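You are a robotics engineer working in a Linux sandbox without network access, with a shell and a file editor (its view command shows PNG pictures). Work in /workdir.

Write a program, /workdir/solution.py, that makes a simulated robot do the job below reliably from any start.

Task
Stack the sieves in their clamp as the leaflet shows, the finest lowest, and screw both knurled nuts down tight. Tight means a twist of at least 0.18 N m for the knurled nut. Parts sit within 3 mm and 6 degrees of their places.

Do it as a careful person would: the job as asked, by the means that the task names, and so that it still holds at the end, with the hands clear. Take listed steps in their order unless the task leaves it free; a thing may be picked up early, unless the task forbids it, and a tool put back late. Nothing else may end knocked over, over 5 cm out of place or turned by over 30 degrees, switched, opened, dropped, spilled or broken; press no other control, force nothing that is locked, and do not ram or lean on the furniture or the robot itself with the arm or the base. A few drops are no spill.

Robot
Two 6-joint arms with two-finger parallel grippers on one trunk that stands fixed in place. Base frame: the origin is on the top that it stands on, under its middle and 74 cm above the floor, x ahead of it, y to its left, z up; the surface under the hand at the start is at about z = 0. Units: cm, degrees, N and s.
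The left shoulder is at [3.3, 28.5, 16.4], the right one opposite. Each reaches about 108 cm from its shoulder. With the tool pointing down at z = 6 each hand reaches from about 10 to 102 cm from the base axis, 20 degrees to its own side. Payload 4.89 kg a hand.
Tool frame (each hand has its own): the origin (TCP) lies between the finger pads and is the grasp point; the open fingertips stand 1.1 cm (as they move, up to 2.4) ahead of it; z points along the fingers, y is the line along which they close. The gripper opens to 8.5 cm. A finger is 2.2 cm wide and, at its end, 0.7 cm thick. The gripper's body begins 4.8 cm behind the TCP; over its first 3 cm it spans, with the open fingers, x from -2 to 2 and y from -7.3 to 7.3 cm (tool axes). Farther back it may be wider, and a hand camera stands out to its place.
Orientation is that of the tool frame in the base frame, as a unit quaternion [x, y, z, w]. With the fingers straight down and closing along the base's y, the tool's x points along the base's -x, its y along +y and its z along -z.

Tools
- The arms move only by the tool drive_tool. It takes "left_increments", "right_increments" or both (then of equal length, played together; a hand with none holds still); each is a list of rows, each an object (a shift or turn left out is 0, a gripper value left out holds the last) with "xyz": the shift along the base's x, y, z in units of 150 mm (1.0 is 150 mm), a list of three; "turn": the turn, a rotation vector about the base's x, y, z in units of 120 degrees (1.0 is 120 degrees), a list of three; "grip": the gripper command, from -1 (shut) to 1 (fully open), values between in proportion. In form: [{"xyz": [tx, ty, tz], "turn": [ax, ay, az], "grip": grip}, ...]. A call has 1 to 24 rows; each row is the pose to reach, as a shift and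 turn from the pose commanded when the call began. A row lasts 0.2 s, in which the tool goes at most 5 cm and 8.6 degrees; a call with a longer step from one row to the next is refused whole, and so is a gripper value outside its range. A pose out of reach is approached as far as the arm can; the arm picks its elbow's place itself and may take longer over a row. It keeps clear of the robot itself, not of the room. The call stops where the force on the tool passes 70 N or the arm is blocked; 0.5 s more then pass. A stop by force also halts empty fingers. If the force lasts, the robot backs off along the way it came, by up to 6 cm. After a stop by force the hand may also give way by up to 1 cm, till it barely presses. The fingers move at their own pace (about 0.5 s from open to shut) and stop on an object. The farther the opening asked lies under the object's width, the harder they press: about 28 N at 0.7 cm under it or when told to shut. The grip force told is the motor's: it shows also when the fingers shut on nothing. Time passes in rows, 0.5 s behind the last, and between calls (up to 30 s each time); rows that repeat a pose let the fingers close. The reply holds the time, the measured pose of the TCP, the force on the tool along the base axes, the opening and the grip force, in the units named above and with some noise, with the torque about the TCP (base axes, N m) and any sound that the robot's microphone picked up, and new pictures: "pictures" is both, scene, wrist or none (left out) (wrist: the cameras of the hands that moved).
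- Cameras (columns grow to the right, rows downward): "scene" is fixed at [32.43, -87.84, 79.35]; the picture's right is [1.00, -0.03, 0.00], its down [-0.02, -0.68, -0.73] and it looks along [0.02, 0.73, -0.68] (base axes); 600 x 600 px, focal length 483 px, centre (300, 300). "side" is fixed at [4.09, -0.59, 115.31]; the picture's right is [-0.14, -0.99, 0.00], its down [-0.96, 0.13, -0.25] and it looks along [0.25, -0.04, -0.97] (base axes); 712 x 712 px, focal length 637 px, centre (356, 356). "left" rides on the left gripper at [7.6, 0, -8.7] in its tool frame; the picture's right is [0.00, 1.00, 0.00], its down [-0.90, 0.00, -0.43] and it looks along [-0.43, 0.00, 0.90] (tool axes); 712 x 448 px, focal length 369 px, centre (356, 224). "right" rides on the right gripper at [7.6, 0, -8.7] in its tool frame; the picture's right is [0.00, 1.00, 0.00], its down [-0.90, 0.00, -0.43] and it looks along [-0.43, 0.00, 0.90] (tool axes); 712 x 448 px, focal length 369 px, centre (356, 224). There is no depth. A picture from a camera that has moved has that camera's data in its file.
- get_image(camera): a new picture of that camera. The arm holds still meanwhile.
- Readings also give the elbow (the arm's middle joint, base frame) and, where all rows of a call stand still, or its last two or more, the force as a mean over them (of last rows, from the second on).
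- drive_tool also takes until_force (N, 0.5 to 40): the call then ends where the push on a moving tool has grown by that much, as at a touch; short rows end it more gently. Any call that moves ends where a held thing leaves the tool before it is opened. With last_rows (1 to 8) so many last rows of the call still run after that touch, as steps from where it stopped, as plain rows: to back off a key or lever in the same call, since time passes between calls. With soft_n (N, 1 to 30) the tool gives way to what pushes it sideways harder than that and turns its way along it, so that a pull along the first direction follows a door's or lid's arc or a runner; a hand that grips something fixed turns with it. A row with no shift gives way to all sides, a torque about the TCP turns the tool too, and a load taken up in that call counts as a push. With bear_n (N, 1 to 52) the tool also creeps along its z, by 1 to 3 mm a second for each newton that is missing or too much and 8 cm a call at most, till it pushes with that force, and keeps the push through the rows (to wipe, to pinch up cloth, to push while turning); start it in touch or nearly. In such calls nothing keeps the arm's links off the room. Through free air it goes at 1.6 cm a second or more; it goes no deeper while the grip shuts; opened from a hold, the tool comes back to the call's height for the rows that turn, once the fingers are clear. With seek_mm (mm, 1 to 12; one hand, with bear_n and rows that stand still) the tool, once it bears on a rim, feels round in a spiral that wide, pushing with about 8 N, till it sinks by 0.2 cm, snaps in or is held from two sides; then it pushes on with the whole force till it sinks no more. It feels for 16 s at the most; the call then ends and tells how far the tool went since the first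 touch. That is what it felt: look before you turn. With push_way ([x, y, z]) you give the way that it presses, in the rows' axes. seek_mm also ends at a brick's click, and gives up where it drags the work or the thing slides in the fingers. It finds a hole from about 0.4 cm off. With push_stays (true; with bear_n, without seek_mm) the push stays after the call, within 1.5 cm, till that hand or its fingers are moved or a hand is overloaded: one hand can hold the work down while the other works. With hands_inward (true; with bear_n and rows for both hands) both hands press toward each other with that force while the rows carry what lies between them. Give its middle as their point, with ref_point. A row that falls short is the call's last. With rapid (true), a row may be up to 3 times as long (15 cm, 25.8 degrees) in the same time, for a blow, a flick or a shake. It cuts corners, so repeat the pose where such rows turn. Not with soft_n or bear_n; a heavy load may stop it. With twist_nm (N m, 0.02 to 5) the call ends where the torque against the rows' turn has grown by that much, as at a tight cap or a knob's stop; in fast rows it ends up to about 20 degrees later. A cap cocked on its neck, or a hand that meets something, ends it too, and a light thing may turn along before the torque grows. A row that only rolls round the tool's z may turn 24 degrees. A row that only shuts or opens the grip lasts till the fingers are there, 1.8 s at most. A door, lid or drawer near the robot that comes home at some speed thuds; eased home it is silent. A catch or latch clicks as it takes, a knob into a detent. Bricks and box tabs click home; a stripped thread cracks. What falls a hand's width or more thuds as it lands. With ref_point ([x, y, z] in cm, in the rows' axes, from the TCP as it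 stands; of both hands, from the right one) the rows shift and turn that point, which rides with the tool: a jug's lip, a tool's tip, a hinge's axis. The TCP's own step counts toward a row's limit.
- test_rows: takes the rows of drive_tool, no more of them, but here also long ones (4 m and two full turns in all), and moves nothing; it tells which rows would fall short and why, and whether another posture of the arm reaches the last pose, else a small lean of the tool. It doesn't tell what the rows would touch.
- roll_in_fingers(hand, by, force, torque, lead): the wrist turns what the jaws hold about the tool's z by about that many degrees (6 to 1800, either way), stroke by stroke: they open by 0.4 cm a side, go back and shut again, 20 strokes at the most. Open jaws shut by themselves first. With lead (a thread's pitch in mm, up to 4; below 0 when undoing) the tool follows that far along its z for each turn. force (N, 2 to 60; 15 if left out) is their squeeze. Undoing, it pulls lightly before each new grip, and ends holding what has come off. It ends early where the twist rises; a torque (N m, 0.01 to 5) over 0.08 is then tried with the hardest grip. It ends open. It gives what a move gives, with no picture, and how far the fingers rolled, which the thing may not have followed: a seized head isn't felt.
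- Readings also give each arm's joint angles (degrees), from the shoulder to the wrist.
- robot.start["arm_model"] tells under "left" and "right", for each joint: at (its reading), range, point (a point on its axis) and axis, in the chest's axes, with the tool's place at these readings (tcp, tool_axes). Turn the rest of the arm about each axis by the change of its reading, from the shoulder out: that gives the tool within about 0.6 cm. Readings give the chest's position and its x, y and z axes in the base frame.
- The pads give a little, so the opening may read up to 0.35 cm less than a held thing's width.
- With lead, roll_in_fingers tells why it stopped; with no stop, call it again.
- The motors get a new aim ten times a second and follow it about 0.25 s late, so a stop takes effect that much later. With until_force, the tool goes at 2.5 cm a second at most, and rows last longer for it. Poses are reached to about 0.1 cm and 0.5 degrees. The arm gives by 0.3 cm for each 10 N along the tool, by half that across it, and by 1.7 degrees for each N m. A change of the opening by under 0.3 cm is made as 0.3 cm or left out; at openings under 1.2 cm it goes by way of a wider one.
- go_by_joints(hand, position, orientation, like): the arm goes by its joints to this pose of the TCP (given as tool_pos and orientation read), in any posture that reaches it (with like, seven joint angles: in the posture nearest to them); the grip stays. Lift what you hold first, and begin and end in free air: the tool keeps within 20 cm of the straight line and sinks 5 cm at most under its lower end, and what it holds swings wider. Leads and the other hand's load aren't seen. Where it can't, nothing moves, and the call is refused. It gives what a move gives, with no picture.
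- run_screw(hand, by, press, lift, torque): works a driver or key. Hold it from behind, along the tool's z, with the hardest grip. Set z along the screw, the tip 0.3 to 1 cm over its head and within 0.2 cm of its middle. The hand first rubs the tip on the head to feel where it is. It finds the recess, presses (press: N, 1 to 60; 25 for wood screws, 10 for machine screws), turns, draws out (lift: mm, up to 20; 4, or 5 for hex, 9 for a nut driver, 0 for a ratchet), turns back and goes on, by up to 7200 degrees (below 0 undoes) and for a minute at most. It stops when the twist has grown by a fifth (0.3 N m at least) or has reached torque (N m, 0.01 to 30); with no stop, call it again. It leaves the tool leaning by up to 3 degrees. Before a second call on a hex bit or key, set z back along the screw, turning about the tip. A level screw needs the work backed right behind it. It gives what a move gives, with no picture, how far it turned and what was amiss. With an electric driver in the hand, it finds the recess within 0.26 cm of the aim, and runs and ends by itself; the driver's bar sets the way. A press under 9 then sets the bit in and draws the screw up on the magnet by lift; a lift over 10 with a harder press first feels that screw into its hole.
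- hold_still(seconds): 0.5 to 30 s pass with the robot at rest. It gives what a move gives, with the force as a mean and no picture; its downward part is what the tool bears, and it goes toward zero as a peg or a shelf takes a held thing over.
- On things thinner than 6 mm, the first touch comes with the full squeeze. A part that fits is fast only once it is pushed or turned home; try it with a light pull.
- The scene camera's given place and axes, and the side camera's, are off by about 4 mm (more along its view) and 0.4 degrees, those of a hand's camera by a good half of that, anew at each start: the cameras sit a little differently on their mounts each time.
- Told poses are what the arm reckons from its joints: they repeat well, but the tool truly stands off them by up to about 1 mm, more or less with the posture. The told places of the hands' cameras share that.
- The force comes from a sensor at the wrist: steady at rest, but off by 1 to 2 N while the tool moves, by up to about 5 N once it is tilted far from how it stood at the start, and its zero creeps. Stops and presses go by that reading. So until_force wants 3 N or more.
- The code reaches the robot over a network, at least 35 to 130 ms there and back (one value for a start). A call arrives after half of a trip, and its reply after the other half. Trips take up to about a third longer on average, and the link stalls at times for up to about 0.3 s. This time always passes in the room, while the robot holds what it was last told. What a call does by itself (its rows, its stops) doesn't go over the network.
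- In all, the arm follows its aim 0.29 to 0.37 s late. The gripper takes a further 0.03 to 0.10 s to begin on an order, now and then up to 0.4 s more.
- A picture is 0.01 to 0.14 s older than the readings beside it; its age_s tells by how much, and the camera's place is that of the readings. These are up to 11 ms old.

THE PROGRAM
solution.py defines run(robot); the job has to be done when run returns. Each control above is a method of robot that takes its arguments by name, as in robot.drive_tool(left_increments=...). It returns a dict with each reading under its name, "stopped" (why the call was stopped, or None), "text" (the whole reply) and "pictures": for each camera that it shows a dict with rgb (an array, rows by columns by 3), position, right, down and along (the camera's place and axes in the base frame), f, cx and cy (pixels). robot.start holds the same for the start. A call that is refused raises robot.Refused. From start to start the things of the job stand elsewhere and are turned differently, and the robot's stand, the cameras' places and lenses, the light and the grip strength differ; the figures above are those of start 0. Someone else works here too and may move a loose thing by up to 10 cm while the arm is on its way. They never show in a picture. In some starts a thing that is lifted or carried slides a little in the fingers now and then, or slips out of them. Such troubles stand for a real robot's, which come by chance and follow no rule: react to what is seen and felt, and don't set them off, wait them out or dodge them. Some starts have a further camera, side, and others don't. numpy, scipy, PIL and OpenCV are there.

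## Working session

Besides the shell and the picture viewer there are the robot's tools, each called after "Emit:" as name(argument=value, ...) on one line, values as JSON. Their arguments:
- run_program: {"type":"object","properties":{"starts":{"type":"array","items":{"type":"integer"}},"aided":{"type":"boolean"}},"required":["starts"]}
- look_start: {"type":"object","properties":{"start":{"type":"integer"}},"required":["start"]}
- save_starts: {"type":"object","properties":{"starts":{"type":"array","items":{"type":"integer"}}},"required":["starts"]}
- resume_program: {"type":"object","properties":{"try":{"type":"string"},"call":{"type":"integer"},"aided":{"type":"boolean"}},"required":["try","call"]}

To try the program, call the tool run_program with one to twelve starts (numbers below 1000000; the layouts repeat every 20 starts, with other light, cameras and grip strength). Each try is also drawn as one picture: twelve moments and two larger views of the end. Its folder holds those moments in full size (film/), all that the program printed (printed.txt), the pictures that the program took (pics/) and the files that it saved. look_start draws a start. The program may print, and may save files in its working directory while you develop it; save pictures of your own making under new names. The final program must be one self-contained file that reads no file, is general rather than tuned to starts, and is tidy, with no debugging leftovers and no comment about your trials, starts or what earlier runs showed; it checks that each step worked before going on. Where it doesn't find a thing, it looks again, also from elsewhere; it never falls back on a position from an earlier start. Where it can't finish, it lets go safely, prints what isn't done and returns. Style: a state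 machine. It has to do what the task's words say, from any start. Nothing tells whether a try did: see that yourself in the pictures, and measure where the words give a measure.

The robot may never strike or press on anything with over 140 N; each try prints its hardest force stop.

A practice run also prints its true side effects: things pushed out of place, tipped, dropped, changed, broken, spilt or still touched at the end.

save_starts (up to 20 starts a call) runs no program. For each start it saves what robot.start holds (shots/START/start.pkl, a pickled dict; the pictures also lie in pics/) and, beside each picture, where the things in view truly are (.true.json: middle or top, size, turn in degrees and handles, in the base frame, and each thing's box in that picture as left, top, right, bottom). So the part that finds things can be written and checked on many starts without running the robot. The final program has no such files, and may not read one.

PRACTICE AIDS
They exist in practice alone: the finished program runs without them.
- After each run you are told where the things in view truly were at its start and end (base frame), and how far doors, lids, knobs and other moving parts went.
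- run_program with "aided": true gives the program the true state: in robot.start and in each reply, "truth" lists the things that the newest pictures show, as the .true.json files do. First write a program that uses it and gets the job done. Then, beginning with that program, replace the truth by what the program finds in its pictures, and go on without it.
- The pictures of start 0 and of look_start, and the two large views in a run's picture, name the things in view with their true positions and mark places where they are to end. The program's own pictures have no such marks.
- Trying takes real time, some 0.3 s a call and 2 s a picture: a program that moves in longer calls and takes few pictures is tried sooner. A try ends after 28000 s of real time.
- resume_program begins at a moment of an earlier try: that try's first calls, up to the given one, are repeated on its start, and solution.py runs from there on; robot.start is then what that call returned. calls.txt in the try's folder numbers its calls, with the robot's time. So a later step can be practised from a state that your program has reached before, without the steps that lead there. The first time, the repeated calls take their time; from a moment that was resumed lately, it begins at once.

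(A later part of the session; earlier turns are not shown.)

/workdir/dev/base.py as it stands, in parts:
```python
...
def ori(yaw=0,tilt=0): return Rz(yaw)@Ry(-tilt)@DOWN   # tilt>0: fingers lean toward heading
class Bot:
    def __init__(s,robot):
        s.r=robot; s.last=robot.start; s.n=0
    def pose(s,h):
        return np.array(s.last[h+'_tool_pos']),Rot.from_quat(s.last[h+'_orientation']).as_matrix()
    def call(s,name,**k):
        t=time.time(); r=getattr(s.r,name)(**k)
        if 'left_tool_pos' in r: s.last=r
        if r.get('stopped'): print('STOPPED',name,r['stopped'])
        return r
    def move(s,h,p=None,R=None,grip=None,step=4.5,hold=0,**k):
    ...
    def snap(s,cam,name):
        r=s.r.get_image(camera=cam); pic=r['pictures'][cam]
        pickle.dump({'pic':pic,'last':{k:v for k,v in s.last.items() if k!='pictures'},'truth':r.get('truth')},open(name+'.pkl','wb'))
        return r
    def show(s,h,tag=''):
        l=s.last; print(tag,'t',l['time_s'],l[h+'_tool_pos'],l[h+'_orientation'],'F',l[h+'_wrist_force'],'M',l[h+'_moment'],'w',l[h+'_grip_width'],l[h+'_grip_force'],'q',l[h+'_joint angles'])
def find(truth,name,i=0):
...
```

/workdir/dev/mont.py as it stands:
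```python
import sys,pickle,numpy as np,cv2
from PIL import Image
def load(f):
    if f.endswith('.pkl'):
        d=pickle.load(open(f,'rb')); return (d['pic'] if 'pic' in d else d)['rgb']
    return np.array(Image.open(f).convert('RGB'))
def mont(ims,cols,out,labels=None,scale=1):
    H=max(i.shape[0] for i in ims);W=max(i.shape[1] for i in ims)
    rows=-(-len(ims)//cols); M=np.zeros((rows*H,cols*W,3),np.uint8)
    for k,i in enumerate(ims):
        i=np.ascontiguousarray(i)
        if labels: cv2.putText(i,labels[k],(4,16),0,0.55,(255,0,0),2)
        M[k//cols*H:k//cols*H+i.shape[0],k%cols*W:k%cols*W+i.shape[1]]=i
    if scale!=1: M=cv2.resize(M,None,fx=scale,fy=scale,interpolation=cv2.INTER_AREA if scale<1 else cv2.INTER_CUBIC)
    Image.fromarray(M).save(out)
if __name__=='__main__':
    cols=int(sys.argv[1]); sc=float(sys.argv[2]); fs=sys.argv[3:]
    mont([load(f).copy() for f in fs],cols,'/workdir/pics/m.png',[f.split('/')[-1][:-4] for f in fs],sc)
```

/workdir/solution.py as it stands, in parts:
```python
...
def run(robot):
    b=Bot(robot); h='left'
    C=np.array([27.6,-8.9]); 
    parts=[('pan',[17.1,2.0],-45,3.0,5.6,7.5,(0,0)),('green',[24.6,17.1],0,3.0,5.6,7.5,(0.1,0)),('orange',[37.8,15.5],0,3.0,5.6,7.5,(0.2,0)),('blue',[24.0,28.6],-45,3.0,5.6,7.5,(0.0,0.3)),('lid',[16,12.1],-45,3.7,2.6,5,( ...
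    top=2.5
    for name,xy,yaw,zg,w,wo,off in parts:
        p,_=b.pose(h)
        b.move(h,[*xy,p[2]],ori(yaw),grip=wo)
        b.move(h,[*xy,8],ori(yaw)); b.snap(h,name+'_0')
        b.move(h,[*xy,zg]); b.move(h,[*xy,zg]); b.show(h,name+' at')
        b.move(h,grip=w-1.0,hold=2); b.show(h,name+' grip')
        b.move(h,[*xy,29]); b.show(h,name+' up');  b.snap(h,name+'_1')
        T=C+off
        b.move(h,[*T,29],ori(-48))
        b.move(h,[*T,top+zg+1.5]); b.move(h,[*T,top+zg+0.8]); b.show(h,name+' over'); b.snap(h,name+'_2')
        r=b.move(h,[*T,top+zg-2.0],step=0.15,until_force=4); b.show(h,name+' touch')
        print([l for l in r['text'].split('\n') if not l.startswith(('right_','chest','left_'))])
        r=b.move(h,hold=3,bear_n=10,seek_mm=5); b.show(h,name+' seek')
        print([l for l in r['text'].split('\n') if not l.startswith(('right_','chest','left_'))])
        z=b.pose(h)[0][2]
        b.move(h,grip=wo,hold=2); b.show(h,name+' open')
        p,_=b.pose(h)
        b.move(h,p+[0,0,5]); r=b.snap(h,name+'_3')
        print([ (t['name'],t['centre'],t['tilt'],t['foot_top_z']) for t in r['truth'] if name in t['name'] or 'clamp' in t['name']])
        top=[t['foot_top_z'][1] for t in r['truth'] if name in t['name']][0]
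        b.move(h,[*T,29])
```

```bash
cd /workdir; cat runs/005*/printed.txt | cut -c1-330
```

```text
pan at t 6.9 [17.14, 1.95, 2.99] [0.382, 0.924, 0.003, -0.001] F [0.1, 0.1, 0.6] M [-0.04, 0.0, 0.02] w 7.52 0.0 q [55.8, 7.9, 0.0, 135.0, 142.6, 90.2, 10.9]
pan grip t 8.3 [17.13, 1.95, 3.07] [0.382, 0.924, 0.003, -0.001] F [0.3, 0.0, 0.4] M [0.01, 0.04, 0.0] w 5.56 24.0 q [55.8, 7.8, 0.0, 135.0, 142.5, 90.2, 10.9]
pan up t 10.2 [17.16, 1.99, 28.95] [0.382, 0.924, 0.003, -0.001] F [0.5, 0.1, -1.0] M [-0.02, 0.08, -0.02] w 5.56 24.5 q [55.7, -12.9, 0.0, 109.7, 96.5, 90.2, 10.8]
pan over t 14.4 [27.57, -8.86, 6.28] [0.408, 0.913, -0.001, -0.001] F [0.3, -0.2, -0.2] M [0.02, 0.03, 0.0] w 5.56 24.0 q [52.9, 19.6, 0.0, 111.9, 131.4, 89.8, 4.8]
STOPPED drive_tool stopped in row 11 (left hand): the force on the tool changed by as much as was asked; the commanded pose now lies on the row's line, as far along as the tool got
pan touch t 17.3 [27.59, -8.9, 5.01] [0.408, 0.913, -0.001, 0.0] F [0.0, 0.1, 0.1] M [-0.01, -0.07, 0.01] w 5.56 24.2 q [52.9, 20.8, 0.0, 112.5, 133.3, 89.9, 4.8]
['time_s: 17.3', "left joints allow a turn about the tool's z of: [180.0, -170.0]", "stopped in row 11 (left hand): the force on the tool changed by as much as was asked; the commanded pose now lies on the row's line, as far along as the tool got"]
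pan seek t 34.6 [27.84, -9.08, 4.56] [0.374, 0.927, 0.0, -0.003] F [-0.7, -2.1, 6.4] M [-0.04, 0.25, 0.03] w 5.52 22.3 q [52.8, 21.7, 0.0, 112.0, 133.4, 89.8, 8.8]
['time_s: 34.6', "left joints allow a turn about the tool's z of: [180.0, -160.0]", 'the left tool went since the first touch: [0.26, -0.19, -0.41]']
pan open t 36.9 [27.84, -9.07, 4.56] [0.375, 0.927, 0.0, -0.004] F [0.2, 0.2, 0.4] M [-0.03, 0.04, 0.02] w 7.56 0.1 q [52.8, 21.7, 0.0, 112.0, 133.4, 89.8, 8.8]
[('sieve clamp', [27.6, -8.9, 11.9], 0, [0.0, 23.8]), ('collecting pan', [27.6, -8.9, 3.2], 0, [1.9, 4.5]), ('clamp bar', [43.8, -0.3, 0.7], 0, [0.0, 1.4])]
green at t 45.5 [24.59, 17.1, 2.95] [0.004, 1.0, 0.002, 0.0] F [0.4, 0.1, 0.5] M [-0.02, 0.05, 0.02] w 7.56 0.1 q [27.8, -7.3, 0.0, 150.5, 143.1, 90.1, 27.4]
green grip t 47.0 [24.6, 17.11, 3.04] [0.004, 1.0, 0.002, 0.0] F [0.3, 0.0, 0.4] M [0.01, 0.03, 0.02] w 5.52 22.5 q [27.8, -7.5, 0.0, 150.4, 142.9, 90.1, 27.4]
green up t 48.9 [24.59, 17.05, 28.91] [0.004, 1.0, 0.002, 0.0] F [0.3, -0.1, -0.7] M [0.02, 0.02, 0.0] w 5.52 22.7 q [27.9, -29.7, 0.0, 119.9, 90.2, 90.1, 27.6]
green over t 53.6 [27.64, -8.85, 8.21] [0.405, 0.914, 0.0, -0.001] F [0.3, 0.3, 0.1] M [-0.05, 0.03, 0.03] w 5.52 21.8 q [52.9, 17.8, 0.0, 110.7, 128.4, 90.0, 5.2]
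STOPPED drive_tool stopped in row 12 (left hand): the force on the tool changed by as much as was asked; the commanded pose now lies on the row's line, as far along as the tool got
green touch t 56.6 [27.69, -8.87, 6.93] [0.405, 0.914, 0.0, -0.001] F [0.1, 0.0, 0.8] M [-0.01, 0.04, 0.03] w 5.52 22.3 q [52.9, 19.0, 0.0, 111.4, 130.4, 90.0, 5.1]
['time_s: 56.6', "left joints allow a turn about the tool's z of: [180.0, -170.0]", "stopped in row 12 (left hand): the force on the tool changed by as much as was asked; the commanded pose now lies on the row's line, as far along as the tool got"]
STOPPED drive_tool stopped in row 4 (left hand): it sank and bears again, or is held from two sides; the commanded pose is now the measured one
green seek t 68.3 [27.84, -8.94, 6.64] [0.385, 0.923, 0.014, -0.002] F [-0.4, 1.1, 2.2] M [-0.09, 0.01, 0.01] w 5.48 27.5 q [53.4, 19.9, 0.0, 110.3, 129.1, 91.3, 8.1]
['time_s: 68.3', "left joints allow a turn about the tool's z of: [180.0, -160.0]", 'the left tool went since the first touch: [0.16, -0.05, -0.28]', 'stopped in row 4 (left hand): it sank and bears again, or is held from two sides; the commanded pose is now the measured one']
green open t 69.8 [27.85, -8.94, 6.64] [0.385, 0.923, 0.014, -0.002] F [-0.1, 0.1, 0.6] M [-0.02, -0.04, 0.01] w 7.52 0.0 q [53.4, 19.9, 0.0, 110.3, 129.1, 91.3, 8.1]
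[('sieve clamp', [27.7, -8.7, 11.9], 0, [0.0, 23.8]), ('green sieve', [27.8, -8.8, 5.2], 0, [3.9, 6.5]), ('clamp bar', [43.8, -0.3, 0.7], 0, [0.0, 1.4])]
orange at t 78.1 [37.79, 15.49, 2.99] [0.001, 1.0, 0.002, 0.003] F [0.1, -0.2, 0.4] M [0.02, 0.0, 0.02] w 7.52 0.1 q [21.1, 7.6, 0.0, 135.6, 143.4, 90.3, 21.0]
orange grip t 79.6 [37.79, 15.49, 3.01] [0.001, 1.0, 0.001, 0.003] F [0.3, -0.2, 1.6] M [-0.02, 0.05, 0.02] w 5.48 22.1 q [21.1, 7.6, 0.0, 135.6, 143.4, 90.2, 21.0]
orange up t 81.5 [37.73, 15.54, 28.91] [0.001, 1.0, 0.002, 0.003] F [0.3, -0.2, -0.5] M [0.04, 0.03, 0.01] w 5.48 21.8 q [21.1, -13.4, 0.0, 110.2, 97.0, 90.3, 21.0]
orange over t 86.2 [27.84, -8.94, 10.25] [0.404, 0.915, 0.001, -0.001] F [0.2, 0.4, 0.3] M [-0.06, 0.02, 0.01] w 5.48 22.6 q [52.8, 16.3, 0.0, 109.1, 125.2, 90.0, 5.2]
STOPPED drive_tool stopped in row 12 (left hand): the force on the tool changed by as much as was asked; the commanded pose now lies on the row's line, as far along as the tool got
orange touch t 89.3 [27.85, -8.92, 8.93] [0.404, 0.915, 0.001, -0.001] F [0.0, 0.5, 0.8] M [0.0, 0.02, 0.02] w 5.48 22.2 q [52.8, 17.4, 0.0, 110.0, 127.2, 90.0, 5.2]
['time_s: 89.3', "left joints allow a turn about the tool's z of: [180.0, -170.0]", "stopped in row 12 (left hand): the force on the tool changed by as much as was asked; the commanded pose now lies on the row's line, as far along as the tool got"]
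orange seek t 106.5 [27.62, -8.86, 8.82] [0.398, 0.917, 0.001, 0.004] F [3.6, -1.7, 7.8] M [-0.08, 0.12, 0.04] w 5.48 22.4 q [53.1, 17.2, 0.0, 110.6, 128.1, 90.3, 6.2]
['time_s: 106.5', "left joints allow a turn about the tool's z of: [180.0, -160.0]", 'the left tool went since the first touch: [-0.22, 0.06, -0.11]']
orange open t 108.5 [27.63, -8.84, 8.82] [0.398, 0.917, 0.001, 0.003] F [0.3, -0.7, 0.3] M [0.08, 0.05, -0.02] w 7.52 0.0 q [53.0, 17.2, 0.0, 110.6, 128.1, 90.3, 6.2]
[('sieve clamp', [27.7, -8.7, 11.9], 0, [0.0, 23.8]), ('orange sieve', [27.6, -8.8, 7.2], 0, [5.9, 8.5]), ('clamp bar', [43.8, -0.3, 0.7], 0, [0.0, 1.4])]
blue at t 117.6 [24.02, 28.66, 5.23] [0.384, 0.923, 0.003, -0.002] F [0.2, -0.3, 0.2] M [0.05, 0.02, 0.0] w 7.52 0.1 q [0.3, -35.5, 0.0, 158.8, 123.3, 90.3, -44.8]
blue grip t 119.1 [24.02, 28.66, 5.23] [0.384, 0.923, 0.003, -0.002] F [0.0, 0.0, 0.1] M [0.01, -0.01, -0.01] w 4.64 0.0 q [0.3, -35.5, 0.0, 158.8, 123.3, 90.3, -44.8]
blue up t 121.1 [23.98, 28.56, 29.03] [0.384, 0.923, 0.003, -0.001] F [0.2, 0.0, 0.2] M [-0.01, 0.02, -0.03] w 4.64 0.0 q [0.5, -45.7, 0.0, 125.2, 79.5, 90.3, -44.5]
blue over t 128.0 [27.61, -8.61, 12.32] [0.405, 0.914, -0.002, -0.001] F [-0.2, -0.7, 0.4] M [0.1, -0.03, -0.01] w 4.64 0.1 q [52.7, 14.0, 0.0, 108.5, 122.5, 89.7, 4.8]
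STOPPED drive_tool stopped in row 14 (left hand): the force on the tool changed by as much as was asked; the commanded pose now lies on the row's line, as far along as the tool got
blue touch t 131.4 [27.5, -8.62, 10.66] [0.405, 0.914, -0.002, -0.001] F [0.1, -0.2, 1.2] M [0.03, 0.01, 0.01] w 4.64 0.0 q [52.8, 15.3, 0.0, 109.7, 125.0, 89.8, 5.0]
['time_s: 131.4', "left joints allow a turn about the tool's z of: [180.0, -170.0]", "stopped in row 14 (left hand): the force on the tool changed by as much as was asked; the commanded pose now lies on the row's line, as far along as the tool got"]
blue seek t 148.7 [27.83, -8.64, 10.66] [0.4, 0.917, -0.001, 0.0] F [1.1, 1.0, 7.9] M [0.04, -0.09, 0.0] w 4.48 1.4 q [52.6, 15.5, 0.0, 109.5, 125.1, 89.9, 5.5]
['time_s: 148.7', "left joints allow a turn about the tool's z of: [180.0, -170.0]", 'the left tool went since the first touch: [0.33, -0.02, 0.03]']
blue open t 150.8 [27.82, -8.63, 10.67] [0.4, 0.917, -0.001, 0.0] F [0.1, 0.2, 0.1] M [-0.02, 0.01, -0.01] w 7.48 0.0 q [52.6, 15.5, 0.0, 109.5, 125.0, 89.9, 5.5]
[('sieve clamp', [27.7, -8.7, 11.9], 0, [0.0, 23.8]), ('blue sieve', [28.9, 22.9, 1.3], 0, [0.0, 2.6]), ('clamp bar', [43.8, -0.3, 0.7], 0, [0.0, 1.4])]
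lid at t 159.1 [16.07, 12.08, 3.7] [0.382, 0.924, 0.002, -0.001] F [0.3, -0.1, 0.6] M [0.03, 0.04, 0.0] w 5.0 0.1 q [46.4, -7.9, 0.0, 149.1, 141.0, 90.1, 1.5]
lid grip t 161.2 [15.96, 12.09, 3.69] [0.382, 0.924, 0.002, -0.001] F [0.2, -0.4, 0.5] M [0.08, 0.02, 0.0] w 2.4 27.3 q [46.5, -8.0, 0.0, 149.2, 140.9, 90.1, 1.6]
lid up t 163.1 [16.03, 12.14, 29.01] [0.382, 0.924, 0.002, -0.001] F [0.2, -0.5, -0.5] M [0.1, 0.02, -0.01] w 2.4 27.3 q [46.3, -29.0, 0.0, 119.4, 90.2, 90.1, 1.4]
STOPPED drive_tool stopped in row 5 (left hand): the force on the tool passed its limit at 117 N (the readings are from after the stop); the commanded pose is now the measured one
STOPPED drive_tool stopped in row 1 (left hand): the force on the tool passed its limit at 79 N (the readings are from after the stop); the commanded pose is now the measured one
lid over t 167.9 [27.83, -8.95, 11.25] [0.408, 0.913, 0.0, 0.003] F [0.2, 0.0, 3.0] M [0.18, 0.08, -0.05] w 2.36 27.4 q [52.9, 15.3, 0.0, 108.8, 124.5, 90.1, 4.6]
STOPPED drive_tool stopped in row 21 (left hand): the force on the tool passed its limit at 76 N (the readings are from after the stop); the commanded pose is now the measured one
STOPPED drive_tool stopped in row 21 (left hand): the force on the tool passed its limit at 74 N (the readings are from after the stop); the commanded pose is now the measured one
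STOPPED drive_tool stopped in row 20 (left hand): the force on the tool passed its limit at 73 N (the readings are from after the stop); the commanded pose is now the measured one
STOPPED drive_tool stopped in row 20 (left hand): the force on the tool passed its limit at 74 N (the readings are from after the stop); the commanded pose is now the measured one
STOPPED drive_tool stopped in row 21 (left hand): the force on the tool passed its limit at 75 N (the readings are from after the stop); the commanded pose is now the measured one
STOPPED drive_tool stopped in row 21 (left hand): the force on the tool passed its limit at 75 N (the readings are from after the stop); the commanded pose is now the measured one
STOPPED drive_tool stopped in row 20 (left hand): the force on the tool passed its limit at 73 N (the readings are from after the stop); the commanded pose is now the measured one
STOPPED drive_tool stopped in row 21 (left hand): the force on the tool passed its limit at 76 N (the readings are from after the stop); the commanded pose is now the measured one
STOPPED drive_tool stopped in row 20 (left hand): the force on the tool passed its limit at 73 N (the readings are from after the stop); the commanded pose is now the measured one
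STOPPED drive_tool stopped in row 21 (left hand): the force on the tool passed its limit at 76 N (the readings are from after the stop); the commanded pose is now the measured one
STOPPED drive_tool stopped in row 21 (left hand): the force on the tool passed its limit at 76 N (the readings are from after the stop); the commanded pose is now the measured one
STOPPED drive_tool stopped in row 20 (left hand): the force on the tool passed its limit at 73 N (the readings are from after the stop); the commanded pose is now the measured one
STOPPED drive_tool stopped in row 21 (left hand): the force on the tool passed its limit at 76 N (the readings are from after the stop); the commanded pose is now the measured one
STOPPED drive_tool stopped in row 20 (left hand): the force on the tool passed its limit at 72 N (the readings are from after the stop); the commanded pose is now the measured one
STOPPED drive_tool stopped in row 20 (left hand): the force on the tool passed its limit at 74 N (the readings are from after the stop); the commanded pose is now the measured one
STOPPED drive_tool stopped in row 20 (left hand): the force on the tool passed its limit at 72 N (the readings are from after the stop); the commanded pose is now the measured one
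STOPPED drive_tool stopped in row 20 (left hand): the force on the tool passed its limit at 72 N (the readings are from after the stop); the commanded pose is now the measured one
STOPPED drive_tool stopped in row 20 (left hand): the force on the tool passed its limit at 74 N (the readings are from after the stop); the commanded pose is now the measured one
STOPPED drive_tool stopped in row 1 (left hand): the force on the tool passed its limit at 70 N (the readings are from after the stop); the commanded pose is now the measured one
STOPPED drive_tool stopped in row 21 (left hand): the force on the tool passed its limit at 72 N (the readings are from after the stop); the commanded pose is now the measured one
STOPPED drive_tool stopped in row 20 (left hand): the force on the tool passed its limit at 73 N (the readings are from after the stop); the commanded pose is now the measured one
STOPPED drive_tool stopped in row 20 (left hand): the force on the tool passed its limit at 74 N (the readings are from after the stop); the commanded pose is now the measured one
STOPPED drive_tool stopped in row 20 (left hand): the force on the tool passed its limit at 71 N (the readings are from after the stop); the commanded pose is now the measured one
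STOPPED drive_tool stopped in row 20 (left hand): the force on the tool passed its limit at 73 N (the readings are from after the stop); the commanded pose is now the measured one
STOPPED drive_tool stopped in row 20 (left hand): the force on the tool passed its limit at 73 N (the readings are from after the stop); the commanded pose is now the measured one
STOPPED drive_tool stopped in row 21 (left hand): the force on the tool passed its limit at 75 N (the readings are from after the stop); the commanded pose is now the measured one
STOPPED drive_tool stopped in row 21 (left hand): the force on the tool passed its limit at 73 N (the readings are from after the stop); the commanded pose is now the measured one
STOPPED drive_tool stopped in row 20 (left hand): the force on the tool passed its limit at 73 N (the readings are from after the stop); the commanded pose is now the measured one
STOPPED drive_tool stopped in row 20 (left hand): the force on the tool passed its limit at 72 N (the readings are from after the stop); the commanded pose is now the measured one
STOPPED drive_tool stopped in row 20 (left hand): the force on the tool passed its limit at 72 N (the readings are from after the stop); the commanded pose is now the measured one
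STOPPED drive_tool stopped in row 20 (left hand): the force on the tool passed its limit at 72 N (the readings are from after the stop); the commanded pose is now the measured one
STOPPED drive_tool stopped in row 20 (left hand): the force on the tool passed its limit at 72 N (the readings are from after the stop); the commanded pose is now the measured one
STOPPED drive_tool stopped in row 20 (left hand): the force on the tool passed its limit at 72 N (the readings are from after the stop); the commanded pose is now the measured one
STOPPED drive_tool stopped in row 20 (left hand): the force on the tool passed its limit at 72 N (the readings are from after the stop); the commanded pose is now the measured one
STOPPED drive_tool stopped in row 20 (left hand): the force on the tool passed its limit at 72 N (the readings are from after the stop); the commanded pose is now the measured one
< truncated lines 88-970 >
...stop); the commanded pose is now the measured one
STOPPED drive_tool stopped in row 22 (left hand): the force on the tool passed its limit at 72 N (the readings are from after the stop); the commanded pose is now the measured one
STOPPED drive_tool stopped in row 22 (left hand): the force on the tool passed its limit at 72 N (the readings are from after the stop); the commanded pose is now the measured one
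STOPPED drive_tool stopped in row 22 (left hand): the force on the tool passed its limit at 72 N (the readings are from after the stop); the commanded pose is now the measured one
STOPPED drive_tool stopped in row 22 (left hand): the force on the tool passed its limit at 72 N (the readings are from after the stop); the commanded pose is now the measured one
STOPPED drive_tool stopped in row 22 (left hand): the force on the tool passed its limit at 72 N (the readings are from after the stop); the commanded pose is now the measured one
STOPPED drive_tool stopped in row 22 (left hand): the force on the tool passed its limit at 73 N (the readings are from after the stop); the commanded pose is now the measured one
STOPPED drive_tool stopped in row 22 (left hand): the force on the tool passed its limit at 72 N (the readings are from after the stop); the commanded pose is now the measured one
STOPPED drive_tool stopped in row 22 (left hand): the force on the tool passed its limit at 72 N (the readings are from after the stop); the commanded pose is now the measured one
STOPPED drive_tool stopped in row 22 (left hand): the force on the tool passed its limit at 72 N (the readings are from after the stop); the commanded pose is now the measured one
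STOPPED drive_tool stopped in row 22 (left hand): the force on the tool passed its limit at 73 N (the readings are from after the stop); the commanded pose is now the measured one
STOPPED drive_tool stopped in row 22 (left hand): the force on the tool passed its limit at 72 N (the readings are from after the stop); the commanded pose is now the measured one
STOPPED drive_tool stopped in row 22 (left hand): the force on the tool passed its limit at 72 N (the readings are from after the stop); the commanded pose is now the measured one
STOPPED drive_tool stopped in row 22 (left hand): the force on the tool passed its limit at 72 N (the readings are from after the stop); the commanded pose is now the measured one
STOPPED drive_tool stopped in row 22 (left hand): the force on the tool passed its limit at 72 N (the readings are from after the stop); the commanded pose is now the measured one
STOPPED drive_tool stopped in row 22 (left hand): the force on the tool passed its limit at 73 N (the readings are from after the stop); the commanded pose is now the measured one
STOPPED drive_tool stopped in row 22 (left hand): the force on the tool passed its limit at 72 N (the readings are from after the stop); the commanded pose is now the measured one
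STOPPED drive_tool stopped in row 22 (left hand): the force on the tool passed its limit at 72 N (the readings are from after the stop); the commanded pose is now the measured one
STOPPED drive_tool stopped in row 22 (left hand): the force on the tool passed its limit at 73 N (the readings are from after the stop); the commanded pose is now the measured one
STOPPED drive_tool stopped in row 22 (left hand): the force on the tool passed its limit at 72 N (the readings are from after the stop); the commanded pose is now the measured one
STOPPED drive_tool stopped in row 22 (left hand): the force on the tool passed its limit at 72 N (the readings are from after the stop); the commanded pose is now the measured one
STOPPED drive_tool stopped in row 22 (left hand): the force on the tool passed its limit at 72 N (the readings are from after the stop); the commanded pose is now the measured one
STOPPED drive_tool stopped in row 22 (left hand): the force on the tool passed its limit at 72 N (the readings are from after the stop); the commanded pose is now the measured one
STOPPED drive_tool stopped in row 22 (left hand): the force on the tool passed its limit at 72 N (the readings are from after the stop); the commanded pose is now the measured one
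STOPPED drive_tool stopped in row 22 (left hand): the force on the tool passed its limit at 72 N (the readings are from after the stop); the commanded pose is now the measured one
STOPPED drive_tool stopped in row 22 (left hand): the force on the tool passed its limit at 72 N (the readings are from after the stop); the commanded pose is now the measured one
STOPPED drive_tool stopped in row 22 (left hand): the force on the tool passed its limit at 72 N (the readings are from after the stop); the commanded pose is now the measured one
STOPPED drive_tool stopped in row 22 (left hand): the force on the tool passed its limit at 72 N (the readings are from after the stop); the commanded pose is now the measured one
STOPPED drive_tool stopped in row 22 (left hand): the force on the tool passed its limit at 73 N (the readings are from after the stop); the commanded pose is now the measured one
STOPPED drive_tool stopped in row 22 (left hand): the force on the tool passed its limit at 72 N (the readings are from after the stop); the commanded pose is now the measured one
STOPPED drive_tool stopped in row 22 (left hand): the force on the tool passed its limit at 72 N (the readings are from after the stop); the commanded pose is now the measured one
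STOPPED drive_tool stopped in row 22 (left hand): the force on the tool passed its limit at 71 N (the readings are from after the stop); the commanded pose is now the measured one
STOPPED drive_tool stopped in row 22 (left hand): the force on the tool passed its limit at 73 N (the readings are from after the stop); the commanded pose is now the measured one
STOPPED drive_tool stopped in row 22 (left hand): the force on the tool passed its limit at 71 N (the readings are from after the stop); the commanded pose is now the measured one
STOPPED drive_tool stopped in row 22 (left hand): the force on the tool passed its limit at 72 N (the readings are from after the stop); the commanded pose is now the measured one
STOPPED drive_tool stopped in row 22 (left hand): the force on the tool passed its limit at 71 N (the readings are from after the stop); the commanded pose is now the measured one
STOPPED drive_tool stopped in row 22 (left hand): the force on the tool passed its limit at 72 N (the readings are from after the stop); the commanded pose is now the measured one
STOPPED drive_tool stopped in row 22 (left hand): the force on the tool passed its limit at 73 N (the readings are from after the stop); the commanded pose is now the measured one
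STOPPED drive_tool stopped in row 22 (left hand): the force on the tool passed its limit at 72 N (the readings are from after the stop); the commanded pose is now the measured one
STOPPED drive_tool stopped in row 22 (left hand): the force on the tool passed its limit at 72 N (the readings are from after the stop); the commanded pose is now the measured one
STOPPED drive_tool stopped in row 22 (left hand): the force on the tool passed its limit at 72 N (the readings are from after the stop); the commanded pose is now the measured one
STOPPED drive_tool stopped in row 22 (left hand): the force on the tool passed its limit at 71 N (the readings are from after the stop); the commanded pose is now the measured one
STOPPED drive_tool stopped in row 22 (left hand): the force on the tool passed its limit at 73 N (the readings are from after the stop); the commanded pose is now the measured one
STOPPED drive_tool stopped in row 22 (left hand): the force on the tool passed its limit at 72 N (the readings are from after the stop); the commanded pose is now the measured one
STOPPED drive_tool stopped in row 22 (left hand): the force on the tool passed its limit at 74 N (the readings are from after the stop); the commanded pose is now the measured one
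STOPPED drive_tool stopped in row 22 (left hand): the force on the tool passed its limit at 71 N (the readings are from after the stop); the commanded pose is now the measured one
STOPPED drive_tool stopped in row 22 (left hand): the force on the tool passed its limit at 72 N (the readings are from after the stop); the commanded pose is now the measured one
STOPPED drive_tool stopped in row 22 (left hand): the force on the tool passed its limit at 72 N (the readings are from after the stop); the commanded pose is now the measured one
STOPPED drive_tool stopped in row 22 (left hand): the force on the tool passed its limit at 73 N (the readings are from after the stop); the commanded pose is now the measured one
STOPPED drive_tool stopped in row 22 (left hand): the force on the tool passed its limit at 72 N (the readings are from after the stop); the commanded pose is now the measured one
STOPPED drive_tool stopped in row 22 (left hand): the force on the tool passed its limit at 71 N (the readings are from after the stop); the commanded pose is now the measured one
STOPPED drive_tool stopped in row 22 (left hand): the force on the tool passed its limit at 72 N (the readings are from after the stop); the commanded pose is now the measured one
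STOPPED drive_tool stopped in row 22 (left hand): the force on the tool passed its limit at 72 N (the readings are from after the stop); the commanded pose is now the measured one
STOPPED drive_tool stopped in row 22 (left hand): the force on the tool passed its limit at 71 N (the readings are from after the stop); the commanded pose is now the measured one
STOPPED drive_tool stopped in row 22 (left hand): the force on the tool passed its limit at 73 N (the readings are from after the stop); the commanded pose is now the measured one
STOPPED drive_tool stopped in row 22 (left hand): the force on the tool passed its limit at 72 N (the readings are from after the stop); the commanded pose is now the measured one
STOPPED drive_tool stopped in row 22 (left hand): the force on the tool passed its limit at 72 N (the readings are from after the stop); the commanded pose is now the measured one
STOPPED drive_tool stopped in row 22 (left hand): the force on the tool passed its limit at 72 N (the readings are from after the stop); the commanded pose is now the measured one
STOPPED drive_tool stopped in row 22 (left hand): the force on the tool passed its limit at 72 N (the readings are from after the stop); the commanded pose is now the measured one
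STOPPED drive_tool stopped in row 22 (left hand): the force on the tool passed its limit at 72 N (the readings are from after the stop); the commanded pose is now the measured one
STOPPED drive_tool stopped in row 22 (left hand): the force on the tool passed its limit at 73 N (the readings are from after the stop); the commanded pose is now the measured one
STOPPED drive_tool stopped in row 22 (left hand): the force on the tool passed its limit at 73 N (the readings are from after the stop); the commanded pose is now the measured one
STOPPED drive_tool stopped in row 22 (left hand): the force on the tool passed its limit at 72 N (the readings are from after the stop); the commanded pose is now the measured one
STOPPED drive_tool stopped in row 22 (left hand): the force on the tool passed its limit at 72 N (the readings are from after the stop); the commanded pose is now the measured one
STOPPED drive_tool stopped in row 22 (left hand): the force on the tool passed its limit at 72 N (the readings are from after the stop); the commanded pose is now the measured one
STOPPED drive_tool stopped in row 22 (left hand): the force on the tool passed its limit at 72 N (the readings are from after the stop); the commanded pose is now the measured one
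STOPPED drive_tool stopped in row 22 (left hand): the force on the tool passed its limit at 72 N (the readings are from after the stop); the commanded pose is now the measured one
STOPPED drive_tool stopped in row 22 (left hand): the force on the tool passed its limit at 73 N (the readings are from after the stop); the commanded pose is now the measured one
Traceback (most recent call last):
  File "solution.py", line 55, in run
    r=b.move(h,[*T,top+zg-2.0],step=0.15,until_force=4); b.show(h,name+' touch')
  File "solution.py", line 24, in move
    return s.move(h,p,R,grip,step,hold,**k)
           ~~~~~~^^^^^^^^^^^^^^^^^^^^^^^^^^
  File "solution.py", line 24, in move
    return s.move(h,p,R,grip,step,hold,**k)
           ~~~~~~^^^^^^^^^^^^^^^^^^^^^^^^^^
  File "solution.py", line 24, in move
    return s.move(h,p,R,grip,step,hold,**k)
           ~~~~~~^^^^^^^^^^^^^^^^^^^^^^^^^^
  File "solution.py", line 23, in move
    s.move(h,p0+d/2,Rot.from_rotvec(rv/2,degrees=True).as_matrix()@R0,grip,step)
    ~~~~~~^^^^^^^^^^^^^^^^^^^^^^^^^^^^^^^^^^^^^^^^^^^^^^^^^^^^^^^^^^^^^^^^^^^^^^
  File "solution.py", line 30, in move
    return s.call('drive_tool',**{h+'_increments':rows},**k)
           ~~~~~~^^^^^^^^^^^^^^^^^^^^^^^^^^^^^^^^^^^^^^^^^^^
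  File "solution.py", line 14, in call
    t=time.time(); r=getattr(s.r,name)(**k)
                     ~~~~~~~~~~~~~~~~~^^^^^
RecursionError: maximum recursion depth exceeded
```

```bash
cd /workdir/runs; ls -l --time-style=full-iso 004_start0/*.pkl 005_start0/*.pkl | awk '{print $7,$9}' | sort | cut -c1-8,19- | head -50; head -30 005_start0/calls.txt | cut -c1-150; ls -l --time-style=full-iso 005_start0 | grep -v pkl
```

```text
19:05:30 004_start0/a0.pkl
19:05:32 004_start0/b0.pkl
19:05:34 004_start0/b1.pkl
19:05:36 004_start0/b2.pkl
19:05:37 004_start0/b3.pkl
19:05:39 004_start0/b4.pkl
19:05:41 004_start0/b5.pkl
19:05:42 004_start0/b6.pkl
19:05:44 004_start0/b7.pkl
19:05:45 004_start0/b8.pkl
19:05:47 004_start0/b9.pkl
19:05:49 004_start0/b10.pkl
19:05:52 004_start0/c0.pkl
19:05:54 004_start0/c1.pkl
19:05:56 004_start0/c2.pkl
19:05:56 004_start0/s0.pkl
19:05:57 004_start0/s1.pkl
19:07:50 005_start0/pan_0.pkl
19:07:57 005_start0/pan_1.pkl
19:08:03 005_start0/pan_2.pkl
19:08:48 005_start0/pan_3.pkl
19:08:54 005_start0/green_0.pkl
19:09:02 005_start0/green_1.pkl
19:09:10 005_start0/green_2.pkl
19:09:50 005_start0/green_3.pkl
19:09:55 005_start0/orange_0.pkl
19:10:02 005_start0/orange_1.pkl
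19:10:08 005_start0/orange_2.pkl
19:11:02 005_start0/orange_3.pkl
19:11:07 005_start0/blue_0.pkl
19:11:12 005_start0/blue_1.pkl
19:11:17 005_start0/blue_2.pkl
19:12:04 005_start0/blue_3.pkl
19:12:08 005_start0/lid_0.pkl
19:12:13 005_start0/lid_1.pkl
19:12:23 005_start0/lid_2.pkl
1 2.7 s drive_tool
2 4.8 s drive_tool
3 4.8 s get_image
4 6.0 s drive_tool
5 6.9 s drive_tool
6 8.3 s drive_tool
7 10.2 s drive_tool
8 10.3 s get_image
9 11.8 s drive_tool
10 13.5 s drive_tool
11 14.4 s drive_tool
12 14.5 s get_image
13 17.3 s drive_tool
14 34.6 s drive_tool
15 36.9 s drive_tool
16 38.0 s drive_tool
17 38.1 s get_image
18 39.8 s drive_tool
19 41.7 s drive_tool
20 43.4 s drive_tool
21 43.5 s get_image
22 44.6 s drive_tool
23 45.5 s drive_tool
24 47.0 s drive_tool
25 48.9 s drive_tool
26 48.9 s get_image
27 51.0 s drive_tool
28 52.7 s drive_tool
29 53.6 s drive_tool
30 53.7 s get_image
total 19096
-rw-r--r-- 1 agent agent  25279 1970-01-01 00:00:00.000000000 +0000 calls.txt
drwxr-xr-x 2 agent agent   4096 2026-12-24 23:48:40.639569647 +0000 film
-rw-r--r-- 1 agent agent 946418 1970-01-01 00:00:00.000000000 +0000 film.png
drwxr-xr-x 2 agent agent   4096 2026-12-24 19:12:23.830890409 +0000 pics
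-rw-r--r-- 1 agent agent 188861 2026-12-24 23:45:39.871563040 +0000 printed.txt
-rw-r--r-- 1 agent agent   3752 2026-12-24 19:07:44.938760832 +0000 solution.py
```

```bash
cd /workdir/runs/005_start0; python3 ../../dev/mont.py 3 0.7 pan_1.pkl pan_2.pkl pan_3.pkl green_1.pkl green_2.pkl green_3.pkl blue_0.pkl lid_1.pkl lid_2.pkl
```

```text
(no output)
```

View /workdir/pics/m.png

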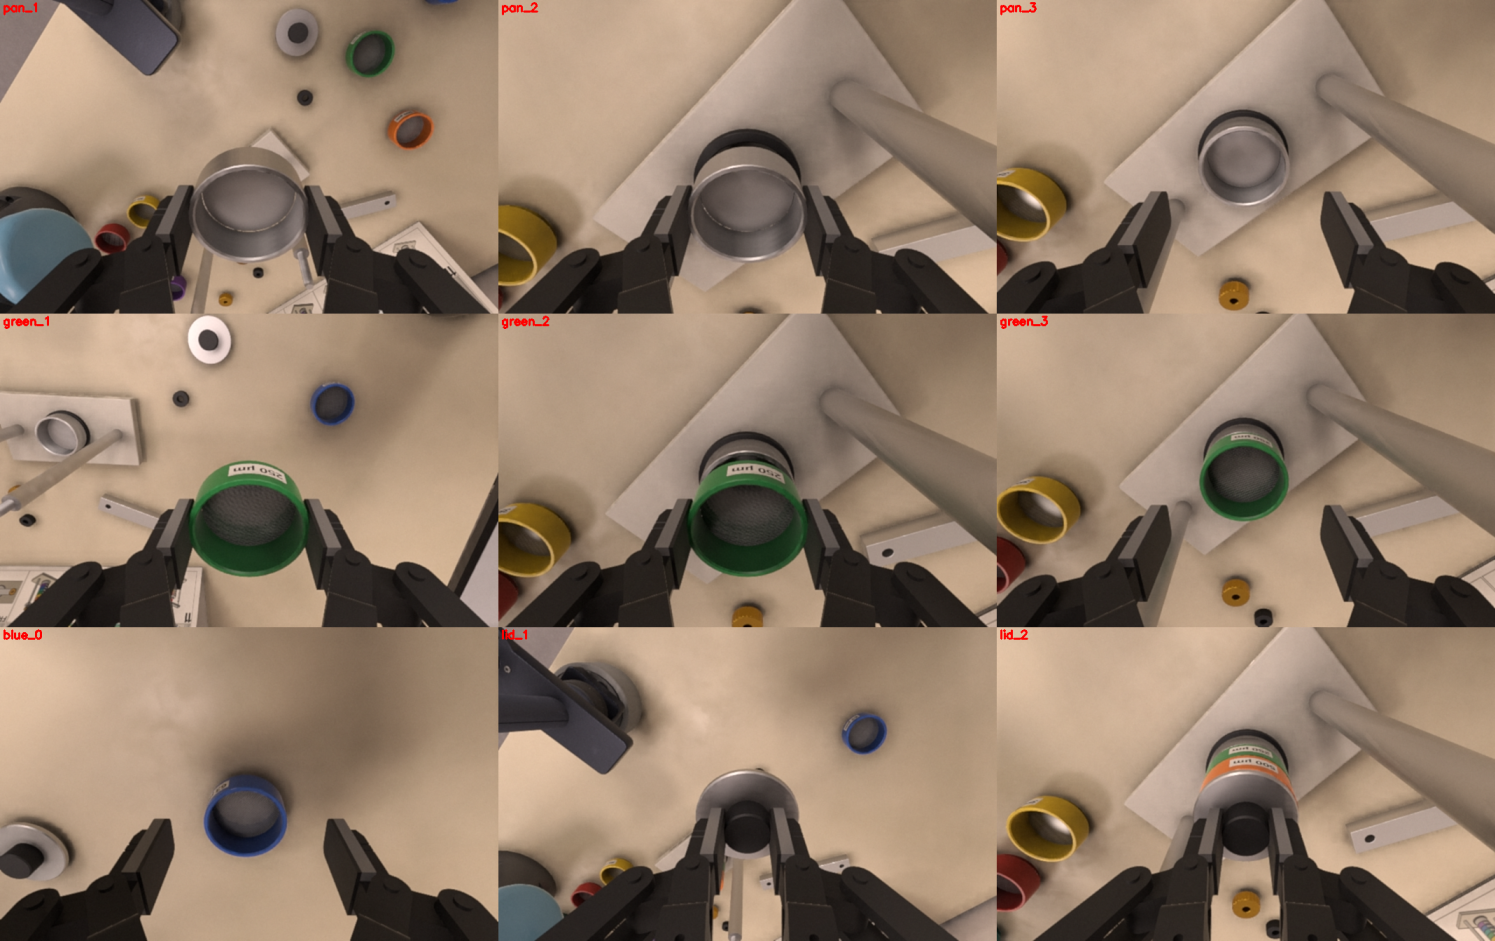

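```bash
cd /workdir; python3 - <<'E'
import pickle
for n in ['orange_3','blue_0','blue_1','blue_2']:
    d=pickle.load(open(f'runs/005_start0/{n}.pkl','rb')); print(n,[(t['name'],t['centre']) for t in d['truth'] if 'blue' in t['name']])
E
python3 - <<'E'
import re
s=open('/workdir/dev/base.py').read()
s=s.replace("s.r=robot; s.last=robot.start; s.n=0","s.r=robot; s.last=robot.start; s.n=0; s.t0=time.time(); s.limit=limit; s.hard=0").replace("def __init__(s,robot):","def __init__(s,robot,limit=600):")
s=s.replace("        t=time.time(); r=getattr","        s.n+=1\n        if time.time()-s.t0>s.limit or s.n>400 or s.hard>1: raise SystemError('guard')\n        t=time.time(); r=getattr")
s=s.replace("        if r.get('stopped'): print('STOPPED',name,r['stopped'])","        if r.get('stopped'): print('STOPPED',name,r['stopped'][:110]); s.hard+='limit' in r['stopped']")
s=s.replace("""            s.move(h,p0+d/2,Rot.from_rotvec(rv/2,degrees=True).as_matrix()@R0,grip,step)
            return""","""            r=s.move(h,p0+d/2,Rot.from_rotvec(rv/2,degrees=True).as_matrix()@R0,grip,step,**k)
            if r.get('stopped'): return r
            return""")
s=s.replace("print(tag,'t',l['time_s'],","print(tag,'t',l['time_s'],'real %d'%(time.time()-s.t0),")
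s+='''
def extra(r): return [l for l in r['text'].split('\\n') if not l.startswith(('right_','chest','left_','time_s','left joints','right joints'))]
'''
open('/workdir/dev/base.py','w').write(s)
E
cat > dev/e3.py <<'E'
def run(robot):
    b=Bot(robot,700); h='left'
    def test(h,poses):
        p0,R0=b.pose(h)
        rows=[{'xyz':list(map(float,(np.array(p)-p0)/15)),'turn':list(map(float,Rot.from_matrix(R@R0.T).as_rotvec(degrees=True)/120))} for p,R in poses]
        r=robot.test_rows(**{h+'_increments':rows}); print('TEST',{k:v for k,v in r.items() if k not in('truth','text')}, r['text'] if len(r)<5 else '')
    test('left',[([40,30,20],ori(0)),([40,30,3],ori(0))])
    test('left',[([24,28.6,20],ori(-45)),([24,28.6,3],ori(-45))])
    test('left',[([24,28.6,20],ori(90)),([24,28.6,3],ori(90))])
    test('left',[([30,28,20],ori(140,30)),([18.1,34.4,3],ori(148,30))])
    test('left',[([30,28,20],ori(0)),([12,10,20],ori(0)),([12,0,3],ori(0))])
    C=np.array([26.0,0.1]); cy=-89; u=np.array([np.cos(np.radians(cy)),np.sin(np.radians(cy))])
    b.move('right',[40,-45,36],ori(0,-25)); b.snap('right','r0'); b.move('right',[35,-62,36],ori(-30))
    def grasp(h,name,xy,yaw,zg,w,wo):
        p,_=b.pose(h)
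        b.move(h,[*xy,max(p[2],29)],ori(yaw),grip=wo)
        b.move(h,[*xy,6]); b.snap(h,name+'_0')
        b.move(h,[*xy,zg]); b.move(h,grip=w-1.0,hold=2); b.show(h,name+' grip')
        b.move(h,[*xy,8]);  b.snap(h,name+'_1'); b.move(h,[*xy,29])
    def put(h,name,xy,yaw,z0,z1,wo,op=True):
        b.move(h,[*xy,29],ori(yaw)); b.snap(h,name+'_2')
        b.move(h,[*xy,z0],ori(yaw)); b.show(h,name+' over'); b.snap(h,name+'_3')
        r=b.move(h,[*xy,z1],step=0.3,until_force=4); b.show(h,name+' touch'); print(extra(r)); r=b.snap(h,name+'_4')
        print([(t['name'],t['centre'],t['tilt'],t['foot_top_z']) for t in r['truth'] if name[:3] in t['name'] or 'sieve clamp' in t['name']])
        if op: leave(h,name,xy,wo)
    def leave(h,name,xy,wo):
        b.move(h,grip=wo,hold=1); b.move(h,[*xy,29]); r=b.snap(h,name+'_5')
        print([(t['name'],t['centre'],t['tilt'],t['foot_top_z']) for t in r['truth'] if name[:3] in t['name'] or 'sieve clamp' in t['name']])
    b.move(h,[*C,30],ori(-89)); b.snap(h,'posts_0')
    b.move(h,[*C,27],ori(-45)); b.snap(h,'posts_1')
    b.move(h,[*C,27],ori(0)); b.snap(h,'posts_2')
    grasp(h,'bar',[42.1,19.2],-85,2.7,2.6,5)
    put(h,'bar',C,cy,27.2,22.4,4.5)
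    grasp(h,'washer',[28.4,13.2],0,2.6,2.2,4)
    put(h,'washer',C-7*u,0,27.0,23.8,4)
    b.move(h,[35,62,36],ori(0)); h='right'
    grasp(h,'nut',[37.6,-17.3],0,2.7,2.9,5)
    put(h,'nut',C-7*u,0,27.2,25.0,4.5,False)
    for i in range(4):
        r=b.call('roll_in_fingers',hand=h,by=1800,lead=1.25,torque=0.25); b.show(h,'roll'); print(extra(r)); r2=b.snap(h,f'nut_r{i}')
        print([(t['name'],t['centre'],t['tilt'],t['yaw'],t['foot_top_z']) for t in r2['truth'] if 'nut' in t['name'] or 'sieve clamp' in t['name']])
        if r.get('stopped') or 'twist' in r['text']: break
    leave(h,'nut',C-7*u,5)
E
cat dev/base.py dev/e3.py > solution.py
```

```text
orange_3 [('blue sieve', [24.0, 28.6, 1.3])]
blue_0 [('blue sieve', [25.8, 26.5, 1.3])]
blue_1 [('blue sieve', [28.9, 22.9, 1.3])]
blue_2 [('blue sieve', [28.9, 22.9, 1.3])]
```

Emit:
run_program(starts=[12], aided=true)

```text
start 12: the program ran to its end; ended at 225 s after 72 calls; force stops 0; side effects: none; picture: runs/006_start12/film.png
truly, at the start (base frame, cm): sieve clamp middle [26.0, 0.1, 11.9], turned -89.0 degrees; collecting pan middle [15.5, 16.2, 1.3], turned -110.0 degrees; purple sieve middle [34.7, -25.2, 1.3], turned -142.0 degrees; blue sieve middle [35.5, 35.0, 1.3], turned -83.0 degrees; teal sieve middle [29.0, -35.4, 1.3], turned -100.0 degrees; green sieve middle [24.6, 24.7, 1.3], turned -95.0 degrees; yellow sieve middle [13.9, -15.6, 1.3], turned -65.0 degrees; orange sieve middle [34.6, 24.8, 1.3], turned -102.0 degrees; red sieve middle [21.5, -24.9, 1.3], turned -82.0 degrees; sieve lid middle [18.1, 34.4, 1.2], turned -100.0 degrees; clamp bar middle [42.1, 19.2, 0.7], turned -85.0 degrees; thick washer middle [28.4, 13.2, 0.5], turned -85.0 degrees;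 thick washer middle [30.0, -15.1, 0.5], turned -108.0 degrees; knurled nut middle [37.6, -17.3, 0.8], turned 172.0 degrees; knurled nut middle [43.0, -17.4, 0.8], turned 151.0 degrees; leaflet middle [61.7, -6.0, 13.3], turned -79.0 degrees
truly, at the end (base frame, cm): sieve clamp middle [26.0, 0.1, 11.9], turned -89.0 degrees; collecting pan middle [15.5, 16.2, 1.3], turned -110.0 degrees; purple sieve middle [34.7, -25.2, 1.3], turned -142.0 degrees; blue sieve middle [35.5, 35.0, 1.3], turned -83.0 degrees; teal sieve middle [29.0, -35.4, 1.3], turned -100.0 degrees; green sieve middle [24.6, 24.7, 1.3], turned -95.0 degrees; yellow sieve middle [13.9, -15.6, 1.3], turned -65.0 degrees; orange sieve middle [34.6, 24.8, 1.3], turned -102.0 degrees; red sieve middle [21.5, -24.9, 1.3], turned -82.0 degrees; sieve lid middle [18.1, 34.4, 1.2], turned -100.0 degrees; clamp bar middle [26.0, 0.2, 21.1], turned -89.0 degrees; thick washer middle [25.9, 7.1, 22.3], turned -85.0 degrees; thick washer middle [30.0, -15.1, 0.5], turned -108.0 degrees; knurled nut middle [25.9, 7.1, 23.6], turned 125.0 degrees; knurled nut middle [43.0, -17.4, 0.8], turned 151.0 degrees; leaflet middle [61.7, -6.0, 13.3], turned -79.0 degrees
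.8]), ('thick washer', [30.0, -15.1, 0.5], 0, [0.0, 1.0])]
nut grip t 57.4 real 45 [37.57, -17.4, 2.63] [0.002, 1.0, -0.003, -0.002] F [-1.7, 0.4, 0.5] M [-0.03, -0.23, 0.02] w 2.89 25.7 q [18.5, 6.6, 0.0, 137.4, 143.7, 90.2, 18.7]
nut over t 63.3 real 51 [25.92, 7.07, 27.21] [-0.002, 1.0, -0.002, 0.001] F [-0.8, 0.0, -0.5] M [-0.01, -0.1, 0.02] w 2.89 25.6 q [53.4, 3.7, 0.0, 97.1, 100.8, 90.2, 53.2]
STOPPED drive_tool stopped in row 6 (right hand): the force on the tool changed by as much as was asked; the commanded pose now l
nut touch t 65.0 real 53 [25.91, 7.06, 26.11] [-0.002, 1.0, -0.002, 0.002] F [-0.1, 0.9, -2.2] M [-0.12, -0.09, 0.02] w 2.83 25.0 q [53.4, 4.0, 0.0, 98.4, 102.5, 90.2, 53.2]
["stopped in row 6 (right hand): the force on the tool changed by as much as was asked; the commanded pose now lies on the row's line, as far along as the tool got"]
[('sieve clamp', [26.0, 0.1, 11.9], 0, [0.0, 23.8]), ('knurled nut', [25.9, 7.1, 24.4], 0, [23.6, 25.2]), ('knurled nut', [43.0, -17.4, 0.8], 0, [0.0, 1.6])]
roll t 127.6 real 101 [25.93, 7.13, 25.67] [0.765, 0.643, -0.008, 0.001] F [-0.7, 0.7, -0.7] M [-0.1, -0.1, 0.01] w 4.32 0.0 q [53.3, 4.7, 0.0, 98.2, 102.1, 89.9, 153.1]
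['fingers rolled: 1000.0', 'strokes: 7']
[('sieve clamp', [26.0, 0.1, 11.9], 0, -89.0, [0.0, 23.8]), ('knurled nut', [25.9, 7.1, 24.0], 0, -113.0, [23.2, 24.8]), ('knurled nut', [43.0, -17.4, 0.8], 0, 151.0, [0.0, 1.6])]
roll t 187.7 real 150 [25.9, 7.15, 25.34] [0.767, 0.642, -0.002, -0.003] F [-0.8, 0.5, -0.3] M [-0.06, -0.12, 0.01] w 4.21 0.0 q [53.2, 4.3, 0.0, 99.2, 103.5, 89.7, 153.2]
['fingers rolled: 900.0', 'strokes: 6']
[('sieve clamp', [26.0, 0.1, 11.9], 0, -89.0, [0.0, 23.8]), ('knurled nut', [25.9, 7.1, 23.7], 0, 66.0, [22.9, 24.5]), ('knurled nut', [43.0, -17.4, 0.8], 0, 151.0, [0.0, 1.6])]
STOPPED roll_in_fingers the twist at the wrist rose to the torque asked for
roll t 222.7 real 183 [25.91, 7.13, 25.29] [-0.17, 0.985, 0.001, -0.006] F [-1.0, 0.5, 0.1] M [-0.07, -0.15, 0.02] w 4.21 0.1 q [53.0, 4.5, 0.0, 99.1, 103.1, 89.4, 33.4]
['fingers rolled: 281.0', 'strokes: 4', 'stopped: the twist at the wrist rose to the torque asked for']
[('sieve clamp', [26.0, 0.1, 11.9], 0, -89.0, [0.0, 23.8]), ('knurled nut', [25.9, 7.1, 23.6], 0, 125.0, [22.8, 24.4]), ('knurled nut', [43.0, -17.4, 0.8], 0, 151.0, [0.0, 1.6])]
[('sieve clamp', [26.0, 0.1, 11.9], 0, [0.0, 23.8]), ('knurled nut', [25.9, 7.1, 23.6], 0, [22.8, 24.4]), ('knurled nut', [43.0, -17.4, 0.8], 0, [0.0, 1.6])]
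```

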